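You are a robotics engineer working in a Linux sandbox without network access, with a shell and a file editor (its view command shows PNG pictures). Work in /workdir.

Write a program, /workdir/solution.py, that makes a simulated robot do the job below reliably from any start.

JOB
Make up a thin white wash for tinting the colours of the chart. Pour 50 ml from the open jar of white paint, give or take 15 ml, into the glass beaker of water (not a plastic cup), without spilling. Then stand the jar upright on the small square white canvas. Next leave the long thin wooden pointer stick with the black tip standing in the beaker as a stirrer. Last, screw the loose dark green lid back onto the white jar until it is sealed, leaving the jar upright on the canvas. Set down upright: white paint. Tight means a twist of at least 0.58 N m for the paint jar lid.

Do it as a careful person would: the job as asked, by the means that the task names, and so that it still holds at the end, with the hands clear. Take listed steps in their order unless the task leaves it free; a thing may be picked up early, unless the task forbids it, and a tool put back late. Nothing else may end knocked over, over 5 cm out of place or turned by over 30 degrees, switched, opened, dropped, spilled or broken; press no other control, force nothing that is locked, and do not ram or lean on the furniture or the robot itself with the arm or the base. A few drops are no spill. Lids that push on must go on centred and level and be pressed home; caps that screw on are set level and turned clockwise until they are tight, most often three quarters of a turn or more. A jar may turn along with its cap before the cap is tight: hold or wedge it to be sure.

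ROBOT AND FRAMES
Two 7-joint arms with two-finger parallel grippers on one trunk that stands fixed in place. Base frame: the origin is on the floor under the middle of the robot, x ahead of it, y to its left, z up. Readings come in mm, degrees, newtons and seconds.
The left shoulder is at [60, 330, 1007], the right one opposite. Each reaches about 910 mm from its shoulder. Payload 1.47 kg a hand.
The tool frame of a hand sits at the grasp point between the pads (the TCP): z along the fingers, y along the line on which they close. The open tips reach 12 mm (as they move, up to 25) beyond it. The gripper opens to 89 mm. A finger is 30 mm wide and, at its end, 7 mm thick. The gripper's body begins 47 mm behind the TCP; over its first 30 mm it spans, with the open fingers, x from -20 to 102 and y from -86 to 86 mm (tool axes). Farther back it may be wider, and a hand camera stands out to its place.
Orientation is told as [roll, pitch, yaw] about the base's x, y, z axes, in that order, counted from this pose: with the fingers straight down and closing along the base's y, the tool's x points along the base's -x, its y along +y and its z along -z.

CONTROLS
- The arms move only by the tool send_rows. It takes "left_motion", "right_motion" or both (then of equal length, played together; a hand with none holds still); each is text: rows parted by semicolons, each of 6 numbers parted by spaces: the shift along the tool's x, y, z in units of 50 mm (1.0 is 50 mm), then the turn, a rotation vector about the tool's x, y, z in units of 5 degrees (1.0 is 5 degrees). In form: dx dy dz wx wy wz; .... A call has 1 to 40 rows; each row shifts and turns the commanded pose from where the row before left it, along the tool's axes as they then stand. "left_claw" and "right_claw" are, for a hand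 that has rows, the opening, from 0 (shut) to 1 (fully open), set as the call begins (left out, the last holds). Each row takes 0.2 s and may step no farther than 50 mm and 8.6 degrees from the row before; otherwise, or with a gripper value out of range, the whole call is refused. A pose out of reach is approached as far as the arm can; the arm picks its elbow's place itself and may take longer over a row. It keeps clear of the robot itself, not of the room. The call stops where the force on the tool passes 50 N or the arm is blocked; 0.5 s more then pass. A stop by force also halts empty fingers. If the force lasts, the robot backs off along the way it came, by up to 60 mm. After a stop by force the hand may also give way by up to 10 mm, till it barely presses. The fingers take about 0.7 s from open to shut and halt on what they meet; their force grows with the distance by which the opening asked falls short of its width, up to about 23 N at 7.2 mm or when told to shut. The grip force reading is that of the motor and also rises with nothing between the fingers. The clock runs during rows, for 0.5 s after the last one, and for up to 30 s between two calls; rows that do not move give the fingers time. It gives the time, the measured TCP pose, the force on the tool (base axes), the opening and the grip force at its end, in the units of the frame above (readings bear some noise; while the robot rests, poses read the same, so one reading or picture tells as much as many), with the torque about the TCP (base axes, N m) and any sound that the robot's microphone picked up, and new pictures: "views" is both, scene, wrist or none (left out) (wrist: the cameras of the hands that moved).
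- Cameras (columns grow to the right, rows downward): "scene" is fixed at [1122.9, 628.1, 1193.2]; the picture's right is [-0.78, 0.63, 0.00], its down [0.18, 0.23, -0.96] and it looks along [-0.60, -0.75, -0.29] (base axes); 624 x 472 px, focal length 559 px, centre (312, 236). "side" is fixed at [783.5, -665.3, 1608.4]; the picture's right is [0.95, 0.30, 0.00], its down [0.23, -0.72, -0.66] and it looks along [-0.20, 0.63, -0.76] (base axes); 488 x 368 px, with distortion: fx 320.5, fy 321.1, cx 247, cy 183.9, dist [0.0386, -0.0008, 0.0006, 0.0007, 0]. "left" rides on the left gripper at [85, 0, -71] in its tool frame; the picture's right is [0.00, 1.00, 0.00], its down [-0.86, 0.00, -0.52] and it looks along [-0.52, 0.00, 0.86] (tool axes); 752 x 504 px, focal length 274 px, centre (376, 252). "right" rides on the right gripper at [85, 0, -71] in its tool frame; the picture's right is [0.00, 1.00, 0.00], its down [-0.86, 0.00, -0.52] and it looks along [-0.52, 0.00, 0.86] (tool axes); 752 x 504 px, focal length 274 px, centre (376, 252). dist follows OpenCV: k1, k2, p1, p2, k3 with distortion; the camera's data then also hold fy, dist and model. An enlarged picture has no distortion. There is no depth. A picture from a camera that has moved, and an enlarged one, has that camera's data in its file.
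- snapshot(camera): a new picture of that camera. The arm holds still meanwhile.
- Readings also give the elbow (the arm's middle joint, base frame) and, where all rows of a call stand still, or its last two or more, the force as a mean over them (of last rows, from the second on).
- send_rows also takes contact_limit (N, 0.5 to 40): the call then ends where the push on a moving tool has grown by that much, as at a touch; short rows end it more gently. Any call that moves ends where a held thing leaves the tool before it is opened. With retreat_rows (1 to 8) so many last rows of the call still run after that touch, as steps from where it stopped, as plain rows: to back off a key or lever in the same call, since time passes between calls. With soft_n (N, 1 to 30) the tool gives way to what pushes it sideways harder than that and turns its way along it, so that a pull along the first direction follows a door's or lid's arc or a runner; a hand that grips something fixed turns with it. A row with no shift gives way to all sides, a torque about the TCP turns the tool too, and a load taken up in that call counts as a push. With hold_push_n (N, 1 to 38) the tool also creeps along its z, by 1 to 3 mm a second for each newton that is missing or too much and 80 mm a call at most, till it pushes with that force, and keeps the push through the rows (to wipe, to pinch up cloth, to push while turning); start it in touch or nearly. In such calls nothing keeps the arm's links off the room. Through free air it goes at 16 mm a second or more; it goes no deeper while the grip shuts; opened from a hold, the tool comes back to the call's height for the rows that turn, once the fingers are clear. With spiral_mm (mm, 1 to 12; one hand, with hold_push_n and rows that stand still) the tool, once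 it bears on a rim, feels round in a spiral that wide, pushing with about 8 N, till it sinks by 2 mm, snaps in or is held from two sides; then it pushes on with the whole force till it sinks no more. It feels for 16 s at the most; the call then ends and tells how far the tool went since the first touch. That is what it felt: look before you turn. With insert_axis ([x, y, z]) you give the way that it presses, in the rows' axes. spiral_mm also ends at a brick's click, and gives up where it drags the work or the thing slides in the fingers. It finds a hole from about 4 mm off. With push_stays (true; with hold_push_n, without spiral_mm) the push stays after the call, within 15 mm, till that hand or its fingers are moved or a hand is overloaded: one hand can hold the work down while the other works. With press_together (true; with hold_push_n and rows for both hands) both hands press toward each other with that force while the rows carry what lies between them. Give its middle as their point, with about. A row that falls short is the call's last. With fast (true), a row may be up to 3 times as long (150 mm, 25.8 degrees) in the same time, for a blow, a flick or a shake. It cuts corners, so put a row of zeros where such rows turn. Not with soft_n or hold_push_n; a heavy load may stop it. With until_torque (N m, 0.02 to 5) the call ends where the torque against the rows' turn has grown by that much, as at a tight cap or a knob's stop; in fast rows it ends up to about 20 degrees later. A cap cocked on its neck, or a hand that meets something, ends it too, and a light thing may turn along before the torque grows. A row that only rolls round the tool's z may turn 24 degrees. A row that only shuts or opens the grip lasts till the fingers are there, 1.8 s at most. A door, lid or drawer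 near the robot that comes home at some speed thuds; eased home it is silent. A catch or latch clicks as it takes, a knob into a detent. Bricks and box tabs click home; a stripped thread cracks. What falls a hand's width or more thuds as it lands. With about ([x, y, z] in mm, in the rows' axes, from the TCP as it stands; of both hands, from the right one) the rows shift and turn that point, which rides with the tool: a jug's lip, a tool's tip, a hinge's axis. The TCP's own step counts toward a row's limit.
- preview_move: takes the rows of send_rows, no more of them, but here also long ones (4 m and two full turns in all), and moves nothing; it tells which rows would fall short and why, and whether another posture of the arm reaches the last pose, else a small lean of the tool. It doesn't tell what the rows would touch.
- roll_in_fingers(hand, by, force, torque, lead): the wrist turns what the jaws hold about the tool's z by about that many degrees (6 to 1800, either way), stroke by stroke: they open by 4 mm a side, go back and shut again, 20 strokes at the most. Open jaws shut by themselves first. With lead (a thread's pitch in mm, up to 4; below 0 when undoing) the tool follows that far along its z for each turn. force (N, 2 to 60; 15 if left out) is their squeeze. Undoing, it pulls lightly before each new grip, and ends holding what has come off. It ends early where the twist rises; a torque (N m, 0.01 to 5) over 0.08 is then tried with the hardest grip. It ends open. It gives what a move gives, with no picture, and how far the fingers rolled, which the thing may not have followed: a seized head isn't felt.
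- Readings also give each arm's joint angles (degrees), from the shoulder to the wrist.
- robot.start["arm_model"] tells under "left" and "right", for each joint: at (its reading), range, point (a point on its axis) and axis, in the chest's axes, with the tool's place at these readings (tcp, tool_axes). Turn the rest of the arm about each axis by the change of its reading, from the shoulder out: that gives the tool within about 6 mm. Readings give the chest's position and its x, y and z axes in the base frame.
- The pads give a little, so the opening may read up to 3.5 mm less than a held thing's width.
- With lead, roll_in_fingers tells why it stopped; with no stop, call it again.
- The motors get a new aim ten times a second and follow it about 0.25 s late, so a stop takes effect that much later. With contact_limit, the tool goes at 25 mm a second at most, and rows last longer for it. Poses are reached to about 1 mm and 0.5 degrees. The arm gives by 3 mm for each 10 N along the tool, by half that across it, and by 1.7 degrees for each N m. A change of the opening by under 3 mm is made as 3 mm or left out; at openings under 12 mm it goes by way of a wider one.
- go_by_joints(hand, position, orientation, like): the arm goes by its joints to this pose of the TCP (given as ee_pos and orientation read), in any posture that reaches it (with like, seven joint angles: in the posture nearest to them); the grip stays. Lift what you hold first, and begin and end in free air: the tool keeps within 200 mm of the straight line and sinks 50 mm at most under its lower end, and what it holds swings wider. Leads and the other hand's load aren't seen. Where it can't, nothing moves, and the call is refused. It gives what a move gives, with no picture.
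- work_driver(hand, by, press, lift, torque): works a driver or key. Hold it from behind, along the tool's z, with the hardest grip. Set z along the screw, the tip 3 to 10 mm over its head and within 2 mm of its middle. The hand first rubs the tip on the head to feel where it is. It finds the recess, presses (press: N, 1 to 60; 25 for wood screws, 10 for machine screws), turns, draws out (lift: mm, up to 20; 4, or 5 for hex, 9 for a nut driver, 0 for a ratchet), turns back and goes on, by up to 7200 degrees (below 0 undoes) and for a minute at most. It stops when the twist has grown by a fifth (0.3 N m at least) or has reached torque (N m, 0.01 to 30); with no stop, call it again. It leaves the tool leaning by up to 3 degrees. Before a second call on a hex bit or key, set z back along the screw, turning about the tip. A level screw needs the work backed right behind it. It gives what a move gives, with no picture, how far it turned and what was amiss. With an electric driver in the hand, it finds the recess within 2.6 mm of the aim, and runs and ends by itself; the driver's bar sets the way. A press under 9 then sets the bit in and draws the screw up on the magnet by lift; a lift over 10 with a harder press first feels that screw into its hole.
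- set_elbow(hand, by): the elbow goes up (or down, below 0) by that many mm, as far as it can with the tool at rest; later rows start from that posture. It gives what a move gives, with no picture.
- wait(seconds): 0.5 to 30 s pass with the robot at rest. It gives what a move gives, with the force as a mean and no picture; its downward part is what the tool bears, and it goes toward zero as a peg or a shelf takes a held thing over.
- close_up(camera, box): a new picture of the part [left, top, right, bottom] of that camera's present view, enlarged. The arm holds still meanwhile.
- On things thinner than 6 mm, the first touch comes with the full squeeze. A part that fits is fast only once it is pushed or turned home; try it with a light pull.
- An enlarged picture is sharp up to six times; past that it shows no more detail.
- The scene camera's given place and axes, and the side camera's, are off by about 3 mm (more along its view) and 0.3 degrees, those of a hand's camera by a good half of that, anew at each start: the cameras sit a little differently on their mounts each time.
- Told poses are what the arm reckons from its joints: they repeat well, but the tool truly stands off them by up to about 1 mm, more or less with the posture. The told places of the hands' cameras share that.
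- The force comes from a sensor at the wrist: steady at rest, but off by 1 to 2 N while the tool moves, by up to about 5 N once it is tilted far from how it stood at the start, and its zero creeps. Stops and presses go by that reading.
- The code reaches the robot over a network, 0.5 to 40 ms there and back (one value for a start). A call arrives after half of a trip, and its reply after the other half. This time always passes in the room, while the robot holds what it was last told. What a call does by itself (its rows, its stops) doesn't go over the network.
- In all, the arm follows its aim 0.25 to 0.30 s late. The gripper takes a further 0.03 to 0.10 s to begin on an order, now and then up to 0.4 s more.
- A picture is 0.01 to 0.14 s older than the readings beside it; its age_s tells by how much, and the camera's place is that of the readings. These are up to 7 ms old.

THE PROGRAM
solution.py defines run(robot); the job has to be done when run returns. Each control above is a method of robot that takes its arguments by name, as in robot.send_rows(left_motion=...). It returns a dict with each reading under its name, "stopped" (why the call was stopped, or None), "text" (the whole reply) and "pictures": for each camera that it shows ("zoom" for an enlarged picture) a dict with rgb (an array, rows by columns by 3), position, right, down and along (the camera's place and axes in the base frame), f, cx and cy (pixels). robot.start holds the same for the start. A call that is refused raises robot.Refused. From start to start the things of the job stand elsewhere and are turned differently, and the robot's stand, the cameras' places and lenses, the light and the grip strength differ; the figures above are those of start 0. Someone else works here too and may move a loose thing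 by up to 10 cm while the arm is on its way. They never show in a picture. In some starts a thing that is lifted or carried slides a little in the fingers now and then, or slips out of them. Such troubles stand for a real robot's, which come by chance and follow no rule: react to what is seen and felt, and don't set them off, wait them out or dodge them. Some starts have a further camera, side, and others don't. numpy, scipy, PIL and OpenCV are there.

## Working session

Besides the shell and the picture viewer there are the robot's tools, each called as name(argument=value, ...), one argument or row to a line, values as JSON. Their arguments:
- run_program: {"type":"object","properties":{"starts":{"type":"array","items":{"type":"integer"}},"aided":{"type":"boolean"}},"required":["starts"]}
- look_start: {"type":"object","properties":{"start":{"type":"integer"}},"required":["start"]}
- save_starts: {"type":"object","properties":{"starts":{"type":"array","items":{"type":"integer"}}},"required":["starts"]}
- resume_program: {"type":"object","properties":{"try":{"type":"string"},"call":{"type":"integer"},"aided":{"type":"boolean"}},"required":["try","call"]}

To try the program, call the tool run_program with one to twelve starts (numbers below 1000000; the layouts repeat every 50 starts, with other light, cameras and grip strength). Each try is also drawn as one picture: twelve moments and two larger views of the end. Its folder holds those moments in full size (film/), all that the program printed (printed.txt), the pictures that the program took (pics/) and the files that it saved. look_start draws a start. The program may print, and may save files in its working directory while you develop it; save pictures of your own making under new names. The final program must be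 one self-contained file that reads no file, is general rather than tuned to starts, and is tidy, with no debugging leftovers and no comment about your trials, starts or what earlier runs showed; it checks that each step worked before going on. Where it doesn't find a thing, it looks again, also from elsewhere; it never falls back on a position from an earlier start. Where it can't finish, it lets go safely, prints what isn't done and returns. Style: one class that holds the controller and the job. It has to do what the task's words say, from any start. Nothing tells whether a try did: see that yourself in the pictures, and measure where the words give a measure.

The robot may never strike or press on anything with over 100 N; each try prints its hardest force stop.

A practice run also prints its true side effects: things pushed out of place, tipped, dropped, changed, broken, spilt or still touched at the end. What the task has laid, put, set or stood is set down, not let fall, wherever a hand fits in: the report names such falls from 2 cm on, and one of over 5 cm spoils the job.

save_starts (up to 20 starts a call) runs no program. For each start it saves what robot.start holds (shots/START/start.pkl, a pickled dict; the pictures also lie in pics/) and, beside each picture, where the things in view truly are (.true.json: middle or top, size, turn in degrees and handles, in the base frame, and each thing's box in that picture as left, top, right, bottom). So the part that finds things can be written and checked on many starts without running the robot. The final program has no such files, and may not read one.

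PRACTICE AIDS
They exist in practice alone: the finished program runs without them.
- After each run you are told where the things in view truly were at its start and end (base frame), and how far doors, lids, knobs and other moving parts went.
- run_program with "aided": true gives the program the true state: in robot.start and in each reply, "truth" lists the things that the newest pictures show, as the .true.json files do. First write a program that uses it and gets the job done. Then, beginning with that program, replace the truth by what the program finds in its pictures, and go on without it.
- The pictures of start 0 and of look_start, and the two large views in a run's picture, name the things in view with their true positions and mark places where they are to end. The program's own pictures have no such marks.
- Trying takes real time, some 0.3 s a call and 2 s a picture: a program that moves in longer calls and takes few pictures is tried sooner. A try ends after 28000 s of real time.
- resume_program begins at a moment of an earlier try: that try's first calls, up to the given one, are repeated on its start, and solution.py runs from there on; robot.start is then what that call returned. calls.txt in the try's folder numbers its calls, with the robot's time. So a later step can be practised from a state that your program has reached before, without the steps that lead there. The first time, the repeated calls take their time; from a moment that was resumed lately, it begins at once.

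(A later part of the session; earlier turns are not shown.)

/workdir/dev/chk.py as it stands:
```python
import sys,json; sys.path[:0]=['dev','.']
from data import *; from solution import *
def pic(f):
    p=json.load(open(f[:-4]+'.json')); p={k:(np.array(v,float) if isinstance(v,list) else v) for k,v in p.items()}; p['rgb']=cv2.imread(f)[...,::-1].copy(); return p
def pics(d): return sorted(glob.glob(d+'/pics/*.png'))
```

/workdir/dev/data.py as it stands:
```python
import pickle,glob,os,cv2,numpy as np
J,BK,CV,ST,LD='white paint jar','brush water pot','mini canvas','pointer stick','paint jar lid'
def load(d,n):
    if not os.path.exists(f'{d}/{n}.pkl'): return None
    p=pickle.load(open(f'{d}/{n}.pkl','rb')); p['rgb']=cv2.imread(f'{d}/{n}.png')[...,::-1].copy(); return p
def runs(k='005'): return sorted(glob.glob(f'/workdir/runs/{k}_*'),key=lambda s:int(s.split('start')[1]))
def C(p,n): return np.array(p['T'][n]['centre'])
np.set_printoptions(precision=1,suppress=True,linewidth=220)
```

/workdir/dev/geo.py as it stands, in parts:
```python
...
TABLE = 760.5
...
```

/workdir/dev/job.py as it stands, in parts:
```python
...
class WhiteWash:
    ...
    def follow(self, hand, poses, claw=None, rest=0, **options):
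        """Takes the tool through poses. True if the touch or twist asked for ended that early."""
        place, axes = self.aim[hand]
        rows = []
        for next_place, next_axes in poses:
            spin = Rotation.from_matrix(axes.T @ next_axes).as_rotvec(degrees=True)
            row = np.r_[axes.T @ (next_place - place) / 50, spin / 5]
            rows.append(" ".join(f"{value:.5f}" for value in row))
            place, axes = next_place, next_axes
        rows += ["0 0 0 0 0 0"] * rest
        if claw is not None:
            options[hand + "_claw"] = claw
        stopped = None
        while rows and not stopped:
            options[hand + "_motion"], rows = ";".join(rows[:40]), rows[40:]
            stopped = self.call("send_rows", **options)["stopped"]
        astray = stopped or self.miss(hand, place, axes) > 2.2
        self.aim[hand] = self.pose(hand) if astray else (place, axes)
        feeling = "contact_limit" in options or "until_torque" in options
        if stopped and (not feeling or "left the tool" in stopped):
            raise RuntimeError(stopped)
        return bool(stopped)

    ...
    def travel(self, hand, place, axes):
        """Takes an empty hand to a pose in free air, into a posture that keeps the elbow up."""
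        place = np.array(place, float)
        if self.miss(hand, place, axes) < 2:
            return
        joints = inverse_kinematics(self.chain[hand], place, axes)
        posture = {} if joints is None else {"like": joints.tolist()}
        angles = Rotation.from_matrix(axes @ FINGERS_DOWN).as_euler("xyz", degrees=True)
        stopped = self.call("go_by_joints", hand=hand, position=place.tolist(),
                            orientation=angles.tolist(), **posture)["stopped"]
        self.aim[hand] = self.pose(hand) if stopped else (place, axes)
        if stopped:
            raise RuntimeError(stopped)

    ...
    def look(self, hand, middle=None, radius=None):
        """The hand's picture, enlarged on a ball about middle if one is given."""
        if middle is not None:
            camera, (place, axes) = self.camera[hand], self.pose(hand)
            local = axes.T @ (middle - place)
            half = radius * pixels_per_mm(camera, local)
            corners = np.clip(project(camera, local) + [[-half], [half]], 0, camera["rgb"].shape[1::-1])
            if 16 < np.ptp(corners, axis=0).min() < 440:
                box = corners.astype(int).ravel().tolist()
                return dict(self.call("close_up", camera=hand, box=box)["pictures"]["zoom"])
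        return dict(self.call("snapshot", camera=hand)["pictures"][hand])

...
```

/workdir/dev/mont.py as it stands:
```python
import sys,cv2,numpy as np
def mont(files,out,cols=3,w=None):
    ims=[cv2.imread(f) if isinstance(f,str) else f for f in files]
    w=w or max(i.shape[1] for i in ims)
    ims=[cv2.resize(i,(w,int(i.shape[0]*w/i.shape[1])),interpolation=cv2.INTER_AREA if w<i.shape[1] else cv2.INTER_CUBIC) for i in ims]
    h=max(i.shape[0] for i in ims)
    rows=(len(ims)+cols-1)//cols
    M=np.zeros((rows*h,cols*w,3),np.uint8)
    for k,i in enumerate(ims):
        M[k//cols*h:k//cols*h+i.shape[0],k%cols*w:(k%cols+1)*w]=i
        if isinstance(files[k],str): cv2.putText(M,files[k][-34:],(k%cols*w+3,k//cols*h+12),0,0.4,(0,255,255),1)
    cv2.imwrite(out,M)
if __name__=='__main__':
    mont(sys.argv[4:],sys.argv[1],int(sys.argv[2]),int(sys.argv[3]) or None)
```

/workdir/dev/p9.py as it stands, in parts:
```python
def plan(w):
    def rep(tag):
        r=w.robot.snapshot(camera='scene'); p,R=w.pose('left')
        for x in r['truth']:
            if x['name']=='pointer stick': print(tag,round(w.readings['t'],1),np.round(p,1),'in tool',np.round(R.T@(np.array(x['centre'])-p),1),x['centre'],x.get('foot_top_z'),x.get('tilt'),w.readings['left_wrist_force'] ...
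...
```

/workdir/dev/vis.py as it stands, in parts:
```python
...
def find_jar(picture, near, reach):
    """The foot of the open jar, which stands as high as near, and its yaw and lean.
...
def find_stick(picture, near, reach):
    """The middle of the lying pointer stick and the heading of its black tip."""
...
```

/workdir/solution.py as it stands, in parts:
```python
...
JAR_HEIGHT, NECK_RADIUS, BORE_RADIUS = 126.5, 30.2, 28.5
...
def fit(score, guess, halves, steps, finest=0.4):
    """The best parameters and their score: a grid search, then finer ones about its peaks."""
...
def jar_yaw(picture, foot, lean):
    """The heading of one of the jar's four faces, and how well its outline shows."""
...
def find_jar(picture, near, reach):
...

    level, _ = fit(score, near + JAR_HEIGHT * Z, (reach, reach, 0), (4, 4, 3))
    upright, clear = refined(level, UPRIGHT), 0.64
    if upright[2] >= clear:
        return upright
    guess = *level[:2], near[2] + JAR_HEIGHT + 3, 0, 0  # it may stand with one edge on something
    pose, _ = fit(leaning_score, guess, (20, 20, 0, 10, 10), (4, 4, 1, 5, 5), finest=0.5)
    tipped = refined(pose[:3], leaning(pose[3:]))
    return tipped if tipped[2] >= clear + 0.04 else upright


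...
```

run_program(
  starts=[245,246,247,248,249,251,252,254,256,260,261,268],
)

```text
start 245: the program ran to its end; ended at 267 s after 181 calls; force stops 0; side effects: none; picture: runs/035_start245/film.png
truly, at the start (base frame, mm): white paint jar middle [670.0, -50.0, 824.0], turned -90.0 degrees; brush water pot middle [764.0, 297.0, 809.0], turned -137.0 degrees; mini canvas middle [705.0, -166.0, 768.0], turned 88.0 degrees; pointer stick middle [606.0, 95.0, 765.0], turned 8.0 degrees; paint jar lid middle [540.0, -150.0, 771.0], turned -90.0 degrees; masking tape strip middle [486.0, 25.0, 761.0], turned -90.0 degrees; masking tape strip middle [511.0, 25.0, 761.0], turned -90.0 degrees; masking tape strip middle [536.0, 25.0, 761.0], turned -90.0 degrees
truly, at the end (base frame, mm): white paint jar middle [702.0, -177.0, 839.0], turned -125.0 degrees; brush water pot middle [764.0, 297.0, 809.0], turned -137.0 degrees; mini canvas middle [705.0, -166.0, 768.0], turned 88.0 degrees; pointer stick middle [800.0, 323.0, 880.0], turned -152.0 degrees; pencil middle [520.0, -380.0, 764.0], turned -84.0 degrees; eraser middle [565.0, -370.0, 766.0], turned -102.0 degrees; taped chart of green mixes middle [584.0, 191.0, 761.0], turned -90.0 degrees; paint jar lid middle [702.0, -177.0, 894.0], turned 11.0 degrees; masking tape strip middle [486.0, 25.0, 761.0], turned -90.0 degrees; masking tape strip middle [511.0, 25.0, 761.0], turned -90.0 degrees; masking tape strip middle [536.0, 25.0, 761.0], turned -90.0 degrees; masking tape strip middle [561.0, 25.0, 761.0], turned -90.0 degrees; long tape strip middle [654.0, 80.0, 761.0], turned -90.0 degrees; masking tape strip middle [586.0, 25.0, 761.0], turned -90.0 degrees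; masking tape strip middle [612.0, 25.0, 761.0], turned -90.0 degrees; masking tape strip middle [637.0, 25.0, 761.0], turned -90.0 degrees
truly, parts that move: lemon tube lid turns from 0 (shut) to 150 (open) degrees: -0 at the start, -0 to -0 on the way, -0 at the end; ochre tube lid turns from 0 (shut) to 150 (open) degrees: -0 at the start, -0 to -0 on the way, -0 at the end; magenta tube lid turns from 0 (shut) to 150 (open) degrees: 0 at the start, 0 to 0 on the way, 0 at the end; paint scale tare button slides from 0 (shut) to 2 (open) mm: -0 at the start, -0 to -0 on the way, -0 at the end
Done: about 53 ml poured, the stirrer stands, and the lid took 0.81 N m after 264 degrees.

start 246: the program ran to its end; ended at 426 s after 292 calls; force stops 0; side effects: none; picture: runs/035_start246/film.png
truly, at the start (base frame, mm): white paint jar middle [570.0, -50.0, 824.0], turned -90.0 degrees; brush water pot middle [641.0, 293.0, 809.0], turned 78.0 degrees; mini canvas middle [681.0, -339.0, 768.0], turned -102.0 degrees; pointer stick middle [506.0, 95.0, 765.0], turned 8.0 degrees; paint jar lid middle [440.0, -150.0, 771.0], turned -90.0 degrees; eraser middle [465.0, -370.0, 766.0], turned -102.0 degrees; pencil middle [420.0, -380.0, 764.0], turned -84.0 degrees; masking tape strip middle [411.0, 25.0, 761.0], turned -90.0 degrees; masking tape strip middle [386.0, 25.0, 761.0], turned -90.0 degrees; taped chart of green mixes middle [484.0, 191.0, 761.0], turned -90.0 degrees; masking tape strip middle [436.0, 25.0, 761.0], turned -90.0 degrees; long tape strip middle [553.0, -19.0, 761.0], turned -90.0 degrees; masking tape strip middle [461.0, 25.0, 761.0], turned -90.0 degrees; masking tape strip middle [486.0, 25.0, 761.0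], turned -90.0 degrees; masking tape strip middle [512.0, 25.0, 761.0], turned -90.0 degrees; masking tape strip middle [537.0, 25.0, 761.0], turned -90.0 degrees
truly, at the end (base frame, mm): white paint jar middle [684.0, -344.0, 839.0], turned -134.0 degrees; brush water pot middle [641.0, 293.0, 809.0], turned 78.0 degrees; mini canvas middle [681.0, -339.0, 768.0], turned -102.0 degrees; pointer stick middle [681.0, 311.0, 880.0], turned -159.0 degrees; paint jar lid middle [684.0, -344.0, 894.0], turned 35.0 degrees; eraser middle [465.0, -370.0, 766.0], turned -102.0 degrees; pencil middle [420.0, -380.0, 764.0], turned -84.0 degrees; taped chart of green mixes middle [484.0, 191.0, 761.0], turned -90.0 degrees; long tape strip middle [554.0, 80.0, 761.0], turned -90.0 degrees; taped chart of red mixes middle [658.0, 192.0, 761.0], turned -90.0 degrees; stir stick middle [724.0, -435.0, 837.0], turned -171.0 degrees; stir stick middle [703.0, -478.0, 833.0], turned -64.0 degrees; masking tape strip middle [461.0, 25.0, 761.0], turned -90.0 degrees; masking tape strip middle [486.0, 25.0, 761.0], turned -90.0 degrees; masking tape strip middle [436.0, 25.0, 761.0], turned -90.0 degrees; masking tape strip middle [512.0, 25.0, 761.0], turned -90.0 degrees
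truly, parts that move: lemon tube lid turns from 0 (shut) to 150 (open) degrees: -0 at the start, -0 to -0 on the way, -0 at the end; ochre tube lid turns from 0 (shut) to 150 (open) degrees: -0 at the start, -0 to -0 on the way, -0 at the end; magenta tube lid turns from 0 (shut) to 150 (open) degrees: 0 at the start, 0 to 0 on the way, 0 at the end; paint scale tare button slides from 0 (shut) to 2 (open) mm: -0 at the start, -0 to -0 on the way, -0 at the end; pouring medium pump slides from 0 (shut) to 13 (open) mm: -0 at the start, -0 to -0 on the way, -0 at the end; black tube lid turns from 0 (shut) to 150 (open) degrees: -0 at the start, -0 to -0 on the way, -0 at the end
add_stirrer: the stick is not where it should be
add_stirrer: the stick is not where it should be
add_stirrer: the stick is not where it should be
add_stirrer: the stick is not where it should be
Done: about 50 ml poured, the stirrer stands, and the lid took 0.77 N m after 261 degrees.

start 247: the program ran to its end; ended at 294 s after 203 calls; force stops 0; side effects: none; picture: runs/035_start247/film.png
truly, at the start (base frame, mm): white paint jar middle [620.0, -50.0, 824.0], turned -90.0 degrees; brush water pot middle [695.0, 208.0, 809.0], turned 165.0 degrees; mini canvas middle [715.0, -287.0, 768.0], turned 129.0 degrees; pointer stick middle [556.0, 95.0, 765.0], turned 8.0 degrees; masking tape strip middle [436.0, 25.0, 761.0], turned -90.0 degrees; paint jar lid middle [490.0, -150.0, 771.0], turned -90.0 degrees; masking tape strip middle [461.0, 25.0, 761.0], turned -90.0 degrees; masking tape strip middle [486.0, 25.0, 761.0], turned -90.0 degrees; masking tape strip middle [511.0, 25.0, 761.0], turned -90.0 degrees; taped chart of green mixes middle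 [534.0, 191.0, 761.0], turned -90.0 degrees; masking tape strip middle [536.0, 25.0, 761.0], turned -90.0 degrees; masking tape strip middle [562.0, 25.0, 761.0], turned -90.0 degrees; masking tape strip middle [587.0, 25.0, 761.0], turned -90.0 degrees; long tape strip middle [604.0, 80.0, 761.0], turned -90.0 degrees; long tape strip middle [604.0, 31.0, 761.0], turned -90.0 degrees; pencil middle [470.0, -380.0, 764.0], turned -84.0 degrees
truly, at the end (base frame, mm): white paint jar middle [715.0, -290.0, 839.0], turned -127.0 degrees; brush water pot middle [695.0, 208.0, 809.0], turned 165.0 degrees; mini canvas middle [715.0, -287.0, 768.0], turned 129.0 degrees; pointer stick middle [737.0, 196.0, 879.0], turned 163.0 degrees; pencil middle [470.0, -380.0, 764.0], turned -84.0 degrees; paint jar lid middle [715.0, -290.0, 894.0], turned 32.0 degrees; eraser middle [515.0, -370.0, 766.0], turned -102.0 degrees; taped chart of green mixes middle [534.0, 191.0, 761.0], turned -90.0 degrees; long tape strip middle [604.0, 80.0, 761.0], turned -90.0 degrees; masking tape strip middle [461.0, 25.0, 761.0], turned -90.0 degrees; masking tape strip middle [486.0, 25.0, 761.0], turned -90.0 degrees; masking tape strip middle [436.0, 25.0, 761.0], turned -90.0 degrees; masking tape strip middle [511.0, 25.0, 761.0], turned -90.0 degrees; masking tape strip middle [536.0, 25.0, 761.0], turned -90.0 degrees; masking tape strip middle [562.0, 25.0, 761.0], turned -90.0 degrees; taped chart of red mixes middle [708.0, 192.0, 761.0], turned -90.0 degrees
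truly, parts that move: ochre tube lid turns from 0 (shut) to 150 (open) degrees: -0 at the start, -0 to -0 on the way, -0 at the end; lemon tube lid turns from 0 (shut) to 150 (open) degrees: -0 at the start, -0 to -0 on the way, -0 at the end; magenta tube lid turns from 0 (shut) to 150 (open) degrees: 0 at the start, 0 to 0 on the way, 0 at the end; paint scale tare button slides from 0 (shut) to 2 (open) mm: -0 at the start, -0 to -0 on the way, -0 at the end; pouring medium pump slides from 0 (shut) to 13 (open) mm: -0 at the start, -0 to -0 on the way, -0 at the end; black tube lid turns from 0 (shut) to 150 (open) degrees: -0 at the start, -0 to -0 on the way, -0 at the end
Done: about 51 ml poured, the stirrer stands, and the lid took 0.76 N m after 262 degrees.

start 248: the program ran to its end; ended at 305 s after 201 calls; force stops 0; side effects: none; picture: runs/035_start248/film.png
truly, at the start (base frame, mm): white paint jar middle [670.0, -50.0, 824.0], turned -90.0 degrees; brush water pot middle [743.0, 366.0, 809.0], turned -146.0 degrees; mini canvas middle [747.0, -275.0, 768.0], turned -179.0 degrees; pointer stick middle [606.0, 94.0, 765.0], turned 8.0 degrees; paint jar lid middle [540.0, -150.0, 771.0], turned -90.0 degrees; masking tape strip middle [486.0, 25.0, 761.0], turned -90.0 degrees; masking tape strip middle [511.0, 25.0, 761.0], turned -90.0 degrees; masking tape strip middle [536.0, 25.0, 761.0], turned -90.0 degrees; taped chart of green mixes middle [584.0, 191.0, 761.0], turned -90.0 degrees
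truly, at the end (base frame, mm): white paint jar middle [740.0, -277.0, 839.0], turned -129.0 degrees; brush water pot middle [743.0, 366.0, 809.0], turned -146.0 degrees; mini canvas middle [747.0, -275.0, 768.0], turned -179.0 degrees; pointer stick middle [779.0, 391.0, 878.0], turned -146.0 degrees; pencil middle [520.0, -380.0, 764.0], turned -84.0 degrees; eraser middle [565.0, -370.0, 766.0], turned -102.0 degrees; taped chart of green mixes middle [584.0, 191.0, 761.0], turned -90.0 degrees; paint jar lid middle [740.0, -277.0, 894.0], turned 32.0 degrees; masking tape strip middle [486.0, 25.0, 761.0], turned -90.0 degrees; masking tape strip middle [511.0, 25.0, 761.0], turned -90.0 degrees; masking tape strip middle [536.0, 25.0, 761.0], turned -90.0 degrees; masking tape strip middle [561.0, 25.0, 761.0], turned -90.0 degrees; long tape strip middle [654.0, 80.0, 761.0], turned -90.0 degrees; masking tape strip middle [586.0, 25.0, 761.0], turned -90.0 degrees; masking tape strip middle [612.0, 25.0, 761.0], turned -90.0 degrees; masking tape strip middle [637.0, 25.0, 761.0], turned -90.0 degrees
truly, parts that move: lemon tube lid turns from 0 (shut) to 150 (open) degrees: -0 at the start, -0 to -0 on the way, -0 at the end; ochre tube lid turns from 0 (shut) to 150 (open) degrees: -0 at the start, -0 to -0 on the way, -0 at the end; magenta tube lid turns from 0 (shut) to 150 (open) degrees: 0 at the start, 0 to 0 on the way, 0 at the end; paint scale tare button slides from 0 (shut) to 2 (open) mm: -0 at the start, -0 to -0 on the way, -0 at the end; pouring medium pump slides from 0 (shut) to 13 (open) mm: -0 at the start, -0 to -0 on the way, -0 at the end
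Done: about 53 ml poured, the stirrer stands, and the lid took 0.82 N m after 262 degrees.

start 249: the program ran to its end; ended at 310 s after 215 calls; force stops 0; side effects: none; picture: runs/035_start249/film.png
truly, at the start (base frame, mm): white paint jar middle [620.0, -50.0, 824.0], turned -90.0 degrees; brush water pot middle [703.0, 244.0, 809.0], turned 50.0 degrees; mini canvas middle [671.0, -290.0, 768.0], turned -137.0 degrees; pointer stick middle [556.0, 95.0, 765.0], turned 8.0 degrees; masking tape strip middle [436.0, 25.0, 761.0], turned -90.0 degrees; masking tape strip middle [461.0, 25.0, 761.0], turned -90.0 degrees; taped chart of green mixes middle [534.0, 191.0, 761.0], turned -90.0 degrees; masking tape strip middle [486.0, 25.0, 761.0], turned -90.0 degrees; masking tape strip middle [511.0, 25.0, 761.0], turned -90.0 degrees; paint jar lid middle [490.0, -150.0, 771.0], turned -90.0 degrees; masking tape strip middle [536.0, 25.0, 761.0], turned -90.0 degrees
truly, at the end (base frame, mm): white paint jar middle [672.0, -290.0, 839.0], turned -130.0 degrees; brush water pot middle [703.0, 244.0, 809.0], turned 50.0 degrees; mini canvas middle [671.0, -290.0, 768.0], turned -137.0 degrees; pointer stick middle [745.0, 258.0, 880.0], turned -162.0 degrees; paint jar lid middle [672.0, -290.0, 894.0], turned 38.0 degrees; pencil middle [470.0, -380.0, 764.0], turned -84.0 degrees; eraser middle [515.0, -370.0, 766.0], turned -102.0 degrees; taped chart of green mixes middle [534.0, 191.0, 761.0], turned -90.0 degrees; long tape strip middle [604.0, 80.0, 761.0], turned -90.0 degrees; masking tape strip middle [461.0, 25.0, 761.0], turned -90.0 degrees; masking tape strip middle [486.0, 25.0, 761.0], turned -90.0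 degrees; masking tape strip middle [436.0, 25.0, 761.0], turned -90.0 degrees; masking tape strip middle [511.0, 25.0, 761.0], turned -90.0 degrees; masking tape strip middle [536.0, 25.0, 761.0], turned -90.0 degrees; masking tape strip middle [562.0, 25.0, 761.0], turned -90.0 degrees; taped chart of red mixes middle [708.0, 192.0, 761.0], turned -90.0 degrees
truly, parts that move: ochre tube lid turns from 0 (shut) to 150 (open) degrees: -0 at the start, -0 to -0 on the way, -0 at the end; lemon tube lid turns from 0 (shut) to 150 (open) degrees: -0 at the start, -0 to -0 on the way, -0 at the end; magenta tube lid turns from 0 (shut) to 150 (open) degrees: 0 at the start, 0 to 0 on the way, 0 at the end; paint scale tare button slides from 0 (shut) to 2 (open) mm: -0 at the start, -0 to -0 on the way, -0 at the end
Done: about 50 ml poured, the stirrer stands, and the lid took 0.76 N m after 259 degrees.

start 251: the program ran to its end; ended at 300 s after 206 calls; force stops 0; side effects: none; picture: runs/035_start251/film.png
truly, at the start (base frame, mm): white paint jar middle [670.0, -50.0, 824.0], turned -90.0 degrees; brush water pot middle [783.0, 220.0, 809.0], turned -139.0 degrees; mini canvas middle [696.0, -358.0, 768.0], turned 127.0 degrees; pointer stick middle [606.0, 94.0, 765.0], turned 8.0 degrees; paint jar lid middle [540.0, -150.0, 771.0], turned -90.0 degrees; masking tape strip middle [486.0, 25.0, 761.0], turned -90.0 degrees; masking tape strip middle [511.0, 25.0, 761.0], turned -90.0 degrees; masking tape strip middle [536.0, 25.0, 761.0], turned -90.0 degrees; pencil middle [520.0, -380.0, 764.0], turned -84.0 degrees; masking tape strip middle [561.0, 25.0, 761.0], turned -90.0 degrees; eraser middle [565.0, -370.0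, 766.0], turned -102.0 degrees
truly, at the end (base frame, mm): white paint jar middle [684.0, -348.0, 839.0], turned -131.0 degrees; brush water pot middle [783.0, 220.0, 809.0], turned -139.0 degrees; mini canvas middle [696.0, -358.0, 768.0], turned 127.0 degrees; pointer stick middle [827.0, 234.0, 885.0], turned -164.0 degrees; paint jar lid middle [684.0, -348.0, 894.0], turned 50.0 degrees; pencil middle [520.0, -380.0, 764.0], turned -84.0 degrees; eraser middle [565.0, -370.0, 766.0], turned -102.0 degrees; taped chart of green mixes middle [584.0, 191.0, 761.0], turned -90.0 degrees; masking tape strip middle [486.0, 25.0, 761.0], turned -90.0 degrees; masking tape strip middle [511.0, 25.0, 761.0], turned -90.0 degrees; masking tape strip middle [536.0, 25.0, 761.0], turned -90.0 degrees; masking tape strip middle [561.0, 25.0, 761.0], turned -90.0 degrees; long tape strip middle [654.0, 80.0, 761.0], turned -90.0 degrees; masking tape strip middle [586.0, 25.0, 761.0], turned -90.0 degrees; masking tape strip middle [612.0, 25.0, 761.0], turned -90.0 degrees; masking tape strip middle [637.0, 25.0, 761.0], turned -90.0 degrees
truly, parts that move: ochre tube lid turns from 0 (shut) to 150 (open) degrees: -0 at the start, -0 to -0 on the way, -0 at the end; lemon tube lid turns from 0 (shut) to 150 (open) degrees: -0 at the start, -0 to -0 on the way, -0 at the end; magenta tube lid turns from 0 (shut) to 150 (open) degrees: 0 at the start, 0 to 0 on the way, 0 at the end; paint scale tare button slides from 0 (shut) to 2 (open) mm: -0 at the start, -0 to -0 on the way, -0 at the end
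Done: about 50 ml poured, the stirrer stands, and the lid took 0.76 N m after 262 degrees.

start 252: the program ran to its end; ended at 283 s after 202 calls; force stops 0; side effects: none; picture: runs/035_start252/film.png
truly, at the start (base frame, mm): white paint jar middle [670.0, 0.0, 824.0], turned -90.0 degrees; brush water pot middle [738.0, 331.0, 809.0], turned 61.0 degrees; mini canvas middle [705.0, -213.0, 768.0], turned 80.0 degrees; pointer stick middle [606.0, 145.0, 765.0], turned 8.0 degrees; taped chart of green mixes middle [584.0, 241.0, 761.0], turned -90.0 degrees; masking tape strip middle [486.0, 75.0, 761.0], turned -90.0 degrees; masking tape strip middle [511.0, 75.0, 761.0], turned -90.0 degrees; masking tape strip middle [536.0, 75.0, 761.0], turned -90.0 degrees; masking tape strip middle [561.0, 75.0, 761.0], turned -90.0 degrees; masking tape strip middle [586.0, 75.0, 761.0], turned -90.0 degrees; masking tape strip middle [612.0, 75.0, 761.0], turned -90.0 degrees; long tape strip middle [654.0, 130.0, 761.0], turned -90.0 degrees
truly, at the end (base frame, mm): white paint jar middle [706.0, -212.0, 839.0], turned -129.0 degrees; brush water pot middle [738.0, 331.0, 809.0], turned 61.0 degrees; mini canvas middle [705.0, -213.0, 768.0], turned 80.0 degrees; pointer stick middle [777.0, 353.0, 881.0], turned -154.0 degrees; pencil middle [520.0, -330.0, 764.0], turned -84.0 degrees; paint jar lid middle [706.0, -212.0, 894.0], turned 34.0 degrees; eraser middle [565.0, -320.0, 766.0], turned -102.0 degrees; taped chart of green mixes middle [584.0, 241.0, 761.0], turned -90.0 degrees; masking tape strip middle [486.0, 75.0, 761.0], turned -90.0 degrees; masking tape strip middle [511.0, 75.0, 761.0], turned -90.0 degrees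; masking tape strip middle [536.0, 75.0, 761.0], turned -90.0 degrees; masking tape strip middle [561.0, 75.0, 761.0], turned -90.0 degrees; masking tape strip middle [586.0, 75.0, 761.0], turned -90.0 degrees; long tape strip middle [654.0, 130.0, 761.0], turned -90.0 degrees; masking tape strip middle [612.0, 75.0, 761.0], turned -90.0 degrees; masking tape strip middle [637.0, 75.0, 761.0], turned -90.0 degrees
truly, parts that move: lemon tube lid turns from 0 (shut) to 150 (open) degrees: -0 at the start, -0 to -0 on the way, -0 at the end; ochre tube lid turns from 0 (shut) to 150 (open) degrees: -0 at the start, -0 to -0 on the way, -0 at the end; magenta tube lid turns from 0 (shut) to 150 (open) degrees: 0 at the start, 0 to 0 on the way, 0 at the end; paint scale tare button slides from 0 (shut) to 2 (open) mm: -0 at the start, -0 to -0 on the way, -0 at the end
pour_paint: stopped in row 7 (left hand): the held thing left the tool; the commanded pose is now the measured one
Done: about 51 ml poured, the stirrer stands, and the lid took 0.79 N m after 261 degrees.

start 254: the program ran to its end; ended at 327 s after 226 calls; force stops 0; side effects: none; picture: runs/035_start254/film.png
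truly, at the start (base frame, mm): white paint jar middle [670.0, -50.0, 824.0], turned -90.0 degrees; brush water pot middle [766.0, 319.0, 809.0], turned -104.0 degrees; mini canvas middle [724.0, -272.0, 768.0], turned -90.0 degrees; pointer stick middle [606.0, 95.0, 765.0], turned 8.0 degrees; paint jar lid middle [540.0, -150.0, 771.0], turned -90.0 degrees; masking tape strip middle [486.0, 25.0, 761.0], turned -90.0 degrees; masking tape strip middle [511.0, 25.0, 761.0], turned -90.0 degrees; masking tape strip middle [536.0, 25.0, 761.0], turned -90.0 degrees; masking tape strip middle [561.0, 25.0, 761.0], turned -90.0 degrees
truly, at the end (base frame, mm): white paint jar middle [724.0, -269.0, 839.0], turned -123.0 degrees; brush water pot middle [767.0, 319.0, 809.0], turned -104.0 degrees; mini canvas middle [724.0, -272.0, 768.0], turned -90.0 degrees; pointer stick middle [808.0, 328.0, 880.0], turned -165.0 degrees; pencil middle [520.0, -380.0, 764.0], turned -84.0 degrees; paint jar lid middle [724.0, -269.0, 894.0], turned 33.0 degrees; eraser middle [565.0, -370.0, 766.0], turned -102.0 degrees; taped chart of green mixes middle [584.0, 191.0, 761.0], turned -90.0 degrees; masking tape strip middle [486.0, 25.0, 761.0], turned -90.0 degrees; masking tape strip middle [511.0, 25.0, 761.0], turned -90.0 degrees; masking tape strip middle [536.0, 25.0, 761.0], turned -90.0 degrees; masking tape strip middle [561.0, 25.0, 761.0], turned -90.0 degrees; long tape strip middle [654.0, 80.0, 761.0], turned -90.0 degrees; masking tape strip middle [586.0, 25.0, 761.0], turned -90.0 degrees; masking tape strip middle [612.0, 25.0, 761.0], turned -90.0 degrees; masking tape strip middle [637.0, 25.0, 761.0], turned -90.0 degrees
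truly, parts that move: lemon tube lid turns from 0 (shut) to 150 (open) degrees: -0 at the start, -0 to -0 on the way, -0 at the end; ochre tube lid turns from 0 (shut) to 150 (open) degrees: -0 at the start, -0 to -0 on the way, -0 at the end; magenta tube lid turns from 0 (shut) to 150 (open) degrees: 0 at the start, 0 to 0 on the way, 0 at the end; paint scale tare button slides from 0 (shut) to 2 (open) mm: -0 at the start, -0 to -0 on the way, -0 at the end
pour_paint: stopped in row 9 (left hand): the held thing left the tool; the commanded pose is now the measured one
Done: about 52 ml poured, the stirrer stands, and the lid took 0.76 N m after 263 degrees.

start 256: the program ran to its end; ended at 262 s after 177 calls; force stops 0; side effects: none; picture: runs/035_start256/film.png
truly, at the start (base frame, mm): white paint jar middle [670.0, 0.0, 824.0], turned -90.0 degrees; brush water pot middle [793.0, 263.0, 809.0], turned -5.0 degrees; mini canvas middle [669.0, -211.0, 768.0], turned -85.0 degrees; pointer stick middle [606.0, 144.0, 765.0], turned 8.0 degrees; masking tape strip middle [486.0, 75.0, 761.0], turned -90.0 degrees; masking tape strip middle [511.0, 75.0, 761.0], turned -90.0 degrees; masking tape strip middle [536.0, 75.0, 761.0], turned -90.0 degrees; masking tape strip middle [561.0, 75.0, 761.0], turned -90.0 degrees; masking tape strip middle [586.0, 75.0, 761.0], turned -90.0 degrees; taped chart of green mixes middle [584.0, 241.0, 761.0], turned -90.0 degrees; paint jar lid middle [540.0, -100.0, 771.0], turned -90.0 degrees; masking tape strip middle [612.0, 75.0, 761.0], turned -90.0 degrees; masking tape strip middle [637.0, 75.0, 761.0], turned -90.0 degrees; long tape strip middle [654.0, 130.0, 761.0], turned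 -90.0 degrees; long tape strip middle [654.0, 81.0, 761.0], turned -90.0 degrees
truly, at the end (base frame, mm): white paint jar middle [668.0, -212.0, 839.0], turned -128.0 degrees; brush water pot middle [793.0, 263.0, 809.0], turned -5.0 degrees; mini canvas middle [669.0, -211.0, 768.0], turned -85.0 degrees; pointer stick middle [835.0, 280.0, 881.0], turned -161.0 degrees; paint jar lid middle [668.0, -212.0, 894.0], turned 48.0 degrees; pencil middle [520.0, -330.0, 764.0], turned -84.0 degrees; eraser middle [565.0, -320.0, 766.0], turned -102.0 degrees; taped chart of green mixes middle [584.0, 241.0, 761.0], turned -90.0 degrees; masking tape strip middle [486.0, 75.0, 761.0], turned -90.0 degrees; masking tape strip middle [511.0, 75.0, 761.0], turned -90.0 degrees; masking tape strip middle [536.0, 75.0, 761.0], turned -90.0 degrees; masking tape strip middle [561.0, 75.0, 761.0], turned -90.0 degrees; masking tape strip middle [586.0, 75.0, 761.0], turned -90.0 degrees; long tape strip middle [654.0, 130.0, 761.0], turned -90.0 degrees; masking tape strip middle [612.0, 75.0, 761.0], turned -90.0 degrees; masking tape strip middle [637.0, 75.0, 761.0], turned -90.0 degrees
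truly, parts that move: ochre tube lid turns from 0 (shut) to 150 (open) degrees: -0 at the start, -0 to -0 on the way, -0 at the end; lemon tube lid turns from 0 (shut) to 150 (open) degrees: -0 at the start, -0 to -0 on the way, -0 at the end; magenta tube lid turns from 0 (shut) to 150 (open) degrees: 0 at the start, 0 to 0 on the way, 0 at the end; paint scale tare button slides from 0 (shut) to 2 (open) mm: -0 at the start, -0 to -0 on the way, -0 at the end
Done: about 57 ml poured, the stirrer stands, and the lid took 0.79 N m after 262 degrees.

start 260: the program ran to its end; ended at 260 s after 180 calls; force stops 0; side effects: none; picture: runs/035_start260/film.png
truly, at the start (base frame, mm): white paint jar middle [670.0, -50.0, 824.0], turned -90.0 degrees; brush water pot middle [758.0, 227.0, 809.0], turned 30.0 degrees; mini canvas middle [686.0, -205.0, 768.0], turned 12.0 degrees; pointer stick middle [606.0, 94.0, 765.0], turned 8.0 degrees; paint jar lid middle [540.0, -150.0, 771.0], turned -90.0 degrees; masking tape strip middle [486.0, 25.0, 761.0], turned -90.0 degrees; masking tape strip middle [511.0, 25.0, 761.0], turned -90.0 degrees; masking tape strip middle [536.0, 25.0, 761.0], turned -90.0 degrees; taped chart of green mixes middle [584.0, 191.0, 761.0], turned -90.0 degrees; masking tape strip middle [561.0, 25.0, 761.0], turned -90.0 degrees; masking tape strip middle [586.0, 25.0, 761.0], turned -90.0 degrees; masking tape strip middle [612.0, 25.0, 761.0], turned -90.0 degrees
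truly, at the end (base frame, mm): white paint jar middle [686.0, -208.0, 839.0], turned -126.0 degrees; brush water pot middle [757.0, 227.0, 809.0], turned 30.0 degrees; mini canvas middle [686.0, -205.0, 768.0], turned 12.0 degrees; pointer stick middle [800.0, 240.0, 881.0], turned -164.0 degrees; paint jar lid middle [686.0, -208.0, 894.0], turned 29.0 degrees; pencil middle [520.0, -380.0, 764.0], turned -84.0 degrees; eraser middle [565.0, -370.0, 766.0], turned -102.0 degrees; taped chart of green mixes middle [584.0, 191.0, 761.0], turned -90.0 degrees; masking tape strip middle [486.0, 25.0, 761.0], turned -90.0 degrees; masking tape strip middle [511.0, 25.0, 761.0], turned -90.0 degrees; masking tape strip middle [536.0, 25.0, 761.0], turned -90.0 degrees; masking tape strip middle [561.0, 25.0, 761.0], turned -90.0 degrees; long tape strip middle [654.0, 80.0, 761.0], turned -90.0 degrees; masking tape strip middle [586.0, 25.0, 761.0], turned -90.0 degrees; masking tape strip middle [612.0, 25.0, 761.0], turned -90.0 degrees; masking tape strip middle [637.0, 25.0, 761.0], turned -90.0 degrees
truly, parts that move: ochre tube lid turns from 0 (shut) to 150 (open) degrees: -0 at the start, -0 to -0 on the way, -0 at the end; lemon tube lid turns from 0 (shut) to 150 (open) degrees: -0 at the start, -0 to -0 on the way, -0 at the end; magenta tube lid turns from 0 (shut) to 150 (open) degrees: 0 at the start, 0 to 0 on the way, 0 at the end; paint scale tare button slides from 0 (shut) to 2 (open) mm: -0 at the start, -0 to -0 on the way, -0 at the end
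Done: about 53 ml poured, the stirrer stands, and the lid took 0.79 N m after 263 degrees.

start 261: the program ran to its end; ended at 263 s after 183 calls; force stops 0; side effects: none; picture: runs/035_start261/film.png
truly, at the start (base frame, mm): white paint jar middle [670.0, 0.0, 824.0], turned -90.0 degrees; brush water pot middle [783.0, 308.0, 809.0], turned -111.0 degrees; mini canvas middle [657.0, -173.0, 768.0], turned 153.0 degrees; pointer stick middle [606.0, 144.0, 765.0], turned 8.0 degrees; paint jar lid middle [540.0, -100.0, 771.0], turned -90.0 degrees; masking tape strip middle [486.0, 75.0, 761.0], turned -90.0 degrees; masking tape strip middle [511.0, 75.0, 761.0], turned -90.0 degrees; pencil middle [520.0, -330.0, 764.0], turned -84.0 degrees; masking tape strip middle [536.0, 75.0, 761.0], turned -90.0 degrees; eraser middle [565.0, -320.0, 766.0], turned -102.0 degrees; taped chart of green mixes middle [584.0, 241.0, 761.0], turned -90.0 degrees; masking tape strip middle [561.0, 75.0, 761.0], turned -90.0 degrees; masking tape strip middle [586.0, 75.0, 761.0], turned -90.0 degrees
truly, at the end (base frame, mm): white paint jar middle [663.0, -174.0, 839.0], turned -121.0 degrees; brush water pot middle [783.0, 308.0, 809.0], turned -111.0 degrees; mini canvas middle [657.0, -173.0, 768.0], turned 153.0 degrees; pointer stick middle [821.0, 323.0, 881.0], turned -157.0 degrees; paint jar lid middle [663.0, -174.0, 894.0], turned 31.0 degrees; pencil middle [520.0, -330.0, 764.0], turned -84.0 degrees; eraser middle [565.0, -320.0, 766.0], turned -102.0 degrees; taped chart of green mixes middle [584.0, 241.0, 761.0], turned -90.0 degrees; masking tape strip middle [486.0, 75.0, 761.0], turned -90.0 degrees; masking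 tape strip middle [511.0, 75.0, 761.0], turned -90.0 degrees; masking tape strip middle [536.0, 75.0, 761.0], turned -90.0 degrees; masking tape strip middle [561.0, 75.0, 761.0], turned -90.0 degrees; masking tape strip middle [586.0, 75.0, 761.0], turned -90.0 degrees; long tape strip middle [654.0, 130.0, 761.0], turned -90.0 degrees; masking tape strip middle [612.0, 75.0, 761.0], turned -90.0 degrees; masking tape strip middle [637.0, 75.0, 761.0], turned -90.0 degrees
truly, parts that move: lemon tube lid turns from 0 (shut) to 150 (open) degrees: -0 at the start, -0 to -0 on the way, -0 at the end; ochre tube lid turns from 0 (shut) to 150 (open) degrees: -0 at the start, -0 to -0 on the way, -0 at the end; magenta tube lid turns from 0 (shut) to 150 (open) degrees: 0 at the start, 0 to 0 on the way, 0 at the end; paint scale tare button slides from 0 (shut) to 2 (open) mm: -0 at the start, -0 to -0 on the way, -0 at the end
Done: about 47 ml poured, the stirrer stands, and the lid took 0.80 N m after 263 degrees.

start 268: the program ran to its end; ended at 139 s after 110 calls; force stops 0; side effects: none; picture: runs/035_start268/film.png
truly, at the start (base frame, mm): white paint jar middle [720.0, 0.0, 824.0], turned -90.0 degrees; brush water pot middle [815.0, 275.0, 809.0], turned -54.0 degrees; mini canvas middle [713.0, -291.0, 768.0], turned -177.0 degrees; pointer stick middle [656.0, 144.0, 765.0], turned 8.0 degrees; masking tape strip middle [536.0, 75.0, 761.0], turned -90.0 degrees; masking tape strip middle [561.0, 75.0, 761.0], turned -90.0 degrees
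truly, at the end (base frame, mm): white paint jar middle [736.0, 134.0, 828.0], turned -89.0 degrees; brush water pot middle [815.0, 276.0, 809.0], turned -54.0 degrees; mini canvas middle [713.0, -291.0, 768.0], turned -177.0 degrees; pointer stick middle [656.0, 146.0, 765.0], turned 8.0 degrees; pencil middle [570.0, -330.0, 764.0], turned -84.0 degrees; eraser middle [615.0, -320.0, 766.0], turned -102.0 degrees; taped chart of green mixes middle [634.0, 241.0, 761.0], turned -90.0 degrees; masking tape strip middle [536.0, 74.0, 761.0], turned -90.0 degrees; masking tape strip middle [561.0, 74.0, 761.0], turned -90.0 degrees; masking tape strip middle [586.0, 74.0, 761.0], turned -90.0 degrees; masking tape strip middle [611.0, 74.0, 761.0], turned -90.0 degrees; masking tape strip middle [636.0, 74.0, 761.0], turned -90.0 degrees; paint jar lid middle [590.0, -100.0, 771.0], turned -90.0 degrees; masking tape strip middle [662.0, 74.0, 761.0], turned -90.0 degrees; long tape strip middle [704.0, 129.0, 761.0], turned -90.0 degrees; masking tape strip middle [687.0, 74.0, 761.0], turned -90.0 degrees
truly, parts that move: magenta tube lid turns from 0 (shut) to 150 (open) degrees: 0 at the start, 0 to 0 on the way, 0 at the end
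pour_paint: stopped in row 10 (left hand): the held thing left the tool; the commanded pose is now the measured one
pour_paint: the jar is not where it should be
pour_paint: the jar is not where it should be
pour_paint: the jar is not where it should be
pour_paint: the jar is not where it should be
Not done: pour the paint into the beaker; stand the jar on the canvas; stand the stick in the beaker; screw the lid on; leave the canvas, with the jar on it, in its place
```

```bash
cd /workdir; cat > dev/j4.py <<'E'
exec(open('dev/chk.py').read())
out=[]
for f in pics('runs/035_start268')[9:]:
    P=pic(f)
    if P['position'][2]>1100 and P['position'][1]>0: continue
    ft,(y,L),q=find_jar(P,np.array([736,134,TABLE]),24)
    print(f[-13:],np.round(P['position']),ft,y,np.degrees(L[:2,2]),round(q,2))
    if P['position'][2]<1100: out.append(f)
o2=[]
for f in pics('runs/035_start246')[40:]:
    P=pic(f)
    if f.endswith('left.png') and P['position'][2]<1000 and P['along'][0]<0:
        r=find_stick(P,np.array([506,95,TABLE]),24); print(f[-13:],np.round(P['position']),r); o2.append(f)
os.system('python3 dev/mont.py v/a.png 3 480 '+' '.join(out[-3:]+o2[:3]))
E
python3 dev/j4.py;  awk '{printf "%s ", $0} END {print ""}' runs/035_start268/calls.txt | sed 's/send_rows/r/g; s/go_by_joints/g/g; s/close_up/c/g; s/snapshot/p/g; s/ s / /g' | cut -c1-700
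```

```text
/014_zoom.png [598.  -1. 962.] [704.5 102.5 760.5] 81.0 [0. 0.] 0.0
/018_left.png [680.  -1. 925.] [704.5 102.5 760.5] 84.0 [0. 0.] 0.0
/024_left.png [ 680.   -1. 1055.] [736.2 111.2 760.5] 69.0 [0. 0.] 0.04
/035_zoom.png [ 459. -330. 1190.] [742.5 129.  760.5] 54.0 [0. 0.] 0.21
/036_zoom.png [ 459. -330. 1190.] [704.5 102.5 760.5] 0.0 [0. 0.] 0.0
037_right.png [ 459. -330. 1190.] [745.2 134.  760.5] 6.0 [0. 0.] 0.22
/038_zoom.png [ 459. -330. 1190.] [743.8 132.8 760.5] 54.0 [0. 0.] 0.21
/041_zoom.png [ 550. -150. 1189.] [732.1 144.3 760.5] 0.0 [ 3.1 -6.2] 0.74
/042_zoom.png [ 549. -151. 1190.] [704.5 102.5 760.5] 87.0 [0. 0.] 0.0
043_right.png [ 549. -151. 1190.] [742.  132.5 760.5] 33.0 [0. 0.] 0.21
/044_zoom.png [ 549. -151. 1190.] [732.9 144.4 760.5] 0.0 [ 1.9 -8.1] 0.7
/048_zoom.png [ 604.  144. 1036.] [737.5 144.  760.5] 0.0 [ 0.  -8.7] 0.73
/050_zoom.png [617. 144. 962.] [748.5 131.8 760.5] 54.0 [0. 0.] 0.14
/060_zoom.png [ 459. -330. 1190.] [739.5 125.  760.5] 21.0 [0. 0.] 0.22
/061_zoom.png [ 459. -330. 1190.] [704.5 102.5 760.5] 0.0 [0. 0.] 0.0
062_right.png [ 459. -330. 1190.] [745.5 133.5 760.5] 3.0 [0. 0.] 0.23
/063_zoom.png [ 459. -330. 1190.] [740.5 126.5 760.5] 24.0 [0. 0.] 0.19
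/066_zoom.png [ 550. -150. 1190.] [730.8 144.  760.5] 0.0 [ 3.7 -6.2] 0.72
/067_zoom.png [ 550. -150. 1190.] [704.5 102.5 760.5] 87.0 [0. 0.] 0.0
068_right.png [ 550. -150. 1190.] [741.5 132.5 760.5] 12.0 [0. 0.] 0.22
/069_zoom.png [ 550. -150. 1190.] [732.  143.  760.5] 0.0 [ 1.2 -8.7] 0.71
/073_zoom.png [ 603.  142. 1036.] [737.8 142.6 760.5] 3.0 [ 0.  -8.1] 0.71
/076_zoom.png [617. 143. 962.] [746.  131.  760.5] 57.0 [0. 0.] 0.16
/085_zoom.png [ 460. -330. 1190.] [743.2 130.5 760.5] 54.0 [0. 0.] 0.25
/086_zoom.png [ 460. -330. 1190.] [704.5 102.5 760.5] 0.0 [0. 0.] 0.0
087_right.png [ 460. -330. 1190.] [745.  133.8 760.5] 27.0 [0. 0.] 0.2
/088_zoom.png [ 460. -330. 1190.] [739.  125.2 760.5] 27.0 [0. 0.] 0.2
/091_zoom.png [ 550. -150. 1190.] [730.3 144.  760.5] 3.0 [ 3.7 -6.2] 0.7
/092_zoom.png [ 550. -151. 1190.] [704.5 102.5 760.5] 0.0 [0. 0.] 0.0
093_right.png [ 550. -151. 1190.] [741.2 132.2 760.5] 15.0 [0. 0.] 0.27
/094_zoom.png [ 550. -151. 1190.] [733.4 143.  760.5] 0.0 [ 0.6 -8.7] 0.72
/098_zoom.png [ 604.  142. 1036.] [736.8 142.6 760.5] 0.0 [ 0.  -8.1] 0.71
/101_zoom.png [617. 142. 962.] [747.8 131.  760.5] 57.0 [0. 0.] 0.15
/110_zoom.png [ 459. -330. 1190.] [742.  128.8 760.5] 54.0 [0. 0.] 0.25
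/111_zoom.png [ 459. -330. 1190.] [704.5 102.5 760.5] 0.0 [0. 0.] 0.0
112_right.png [ 459. -330. 1190.] [742.5 129.5 760.5] 87.0 [0. 0.] 0.21
/113_zoom.png [ 459. -330. 1190.] [741.5 129.2 760.5] 54.0 [0. 0.] 0.23
/116_zoom.png [ 549. -150. 1190.] [728.9 145.1 760.5] 3.0 [ 4.3 -6.9] 0.74
/117_zoom.png [ 549. -150. 1190.] [704.5 102.5 760.5] 87.0 [0. 0.] 0.0
118_right.png [ 549. -150. 1190.] [741.  132.  760.5] 18.0 [0. 0.] 0.27
/119_zoom.png [ 549. -150. 1190.] [729.8 145.9 760.5] 3.0 [ 2.5 -9.3] 0.7
/123_zoom.png [ 601.  139. 1035.] [734.4 142.1 760.5] 3.0 [ 0.6 -8.1] 0.71
/125_zoom.png [615. 136. 962.] [744.  129.  760.5] 63.0 [0. 0.] 0.17
1 0.8 r 2 4.8 g 3 5.6 r 4 9.0 g 5 9.0 c 6 9.5 c 7 9.8 c 8 10.6 c 9 13.2 g 10 13.2 c 11 15.2 r 12 15.2 c 13 16.5 r 14 18.2 r 15 18.3 p 16 19.6 wait 17 21.1 r 18 23.7 r 19 24.8 wait 20 24.8 p 21 27.6 r 22 28.3 r 23 29.7 r 24 31.3 r 25 32.6 r 26 34.7 g 27 34.7 c 28 35.0 c 29 35.3 c 30 36.5 c 31 37.4 p 32 39.1 c 33 41.8 g 34 41.9 c 35 43.0 c 36 43.9 p 37 45.2 c 38 47.7 g 39 49.9 g 40 49.9 c 41 52.4 r 42 52.4 c 43 54.0 r 44 55.5 r 45 57.1 r 46 59.5 g 47 60.3 r 48 60.3 c 49 60.6 c 50 60.9 c 51 62.0 c 52 62.9 p 53 64.7 c 54 67.3 g 55 67.3 c 56 68.5 c 57 69.3 p 58 71.0 c 59 73.6 g 60 75.8 g 61 75.8 c 62 78.3 r 63 78.3 c 64 79.9 r 65 81.5 r 66 83.0 r 67 85.5 g 68 86.2 r 69 86.2 c 70 86.6 c 71 86.9 c 
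```

View /workdir/v/a.png

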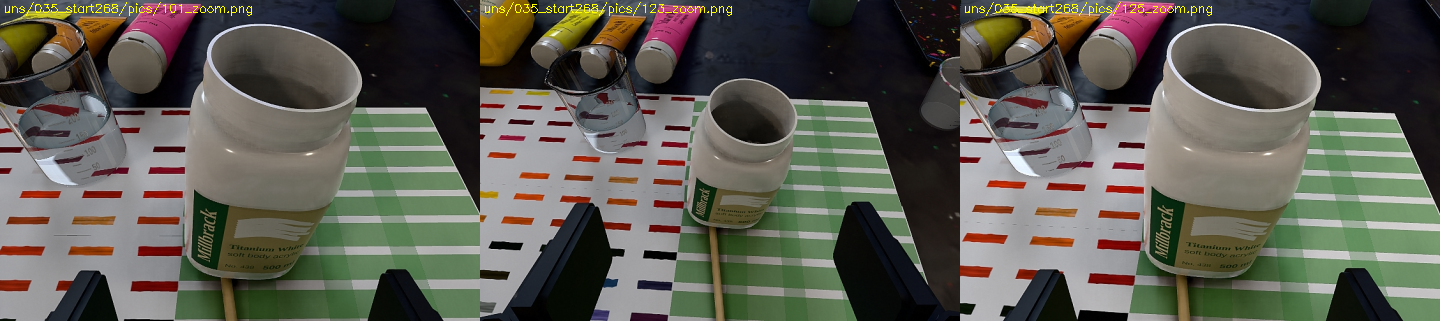

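```bash
cd /workdir; sed 's/return tipped if tipped\[2\] >= clear + 0.04 else upright/return tipped/' solution.py > dev/tmpsol.py; cat > dev/j5.py <<'E'
exec(open('dev/chk.py').read())
import tmpsol
for n in '035 038 050 060 076 101 125'.split():
    P=pic(f'runs/035_start268/pics/{n}_zoom.png')
    ft,(y,L),q=tmpsol.find_jar(P,np.array([737,143,TABLE]),24)
    m=ft+JAR_HEIGHT*L[:,2]
    print(n,ft,y,np.degrees(L[:2,2]),round(q,2),'ring',round(fit(partial(mouth_support,P,axes=L),m+3*Z,(4,4,6),(1,1,1))[1],2),'outline',round(jar_yaw(P,ft,L)[1],2))
o2=[]
for f in pics('runs/035_start246')[36:]:
    P=pic(f)
    if P['position'][2]<1000 and P['position'][1]>0 and P['along'][2]<-0.8:
        r=find_stick(P,np.array([506,95,TABLE]),24); print(f[-13:],np.round(P['position']),r); o2.append(f)
os.system('python3 dev/mont.py v/a.png 2 700 '+' '.join(o2[:2]+o2[-2:]))
E
python3 dev/j5.py
```

```text
035 [732.9 145.1 760.5] 0.0 [ 3.1 -6.9] 0.63 ring 0.63 outline 0.24
038 [734.5 146.9 760.5] 0.0 [ 1.2 -9.3] 0.67 ring 0.67 outline 0.28
050 [742.7 140.1 760.5] 87.0 [-2.5 -5.6] 0.34 ring 0.36 outline 0.19
060 [734.9 141.5 760.5] 0.0 [ 1.9 -6.2] 0.6 ring 0.62 outline 0.24
076 [742.7 139.1 760.5] 87.0 [-2.5 -5.6] 0.35 ring 0.39 outline 0.2
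101 [742.7 139.1 760.5] 0.0 [-2.5 -5.6] 0.36 ring 0.4 outline 0.2
125 [736.6 142.6 760.5] 3.0 [-0.6 -8.1] 0.42 ring 0.64 outline 0.23
/184_left.png [598. 142. 971.] (array([504. ,  96.5, 764.5]), np.float64(8.0), 0.9999771118164062)
/233_left.png [389.  81. 972.] (array([508.4,  93. , 764.5]), np.float64(7.75), 0.9987647533416748)
/235_left.png [389.  77. 932.] (array([510.4,  93. , 764.5]), np.float64(7.5), 0.9996564984321594)
```

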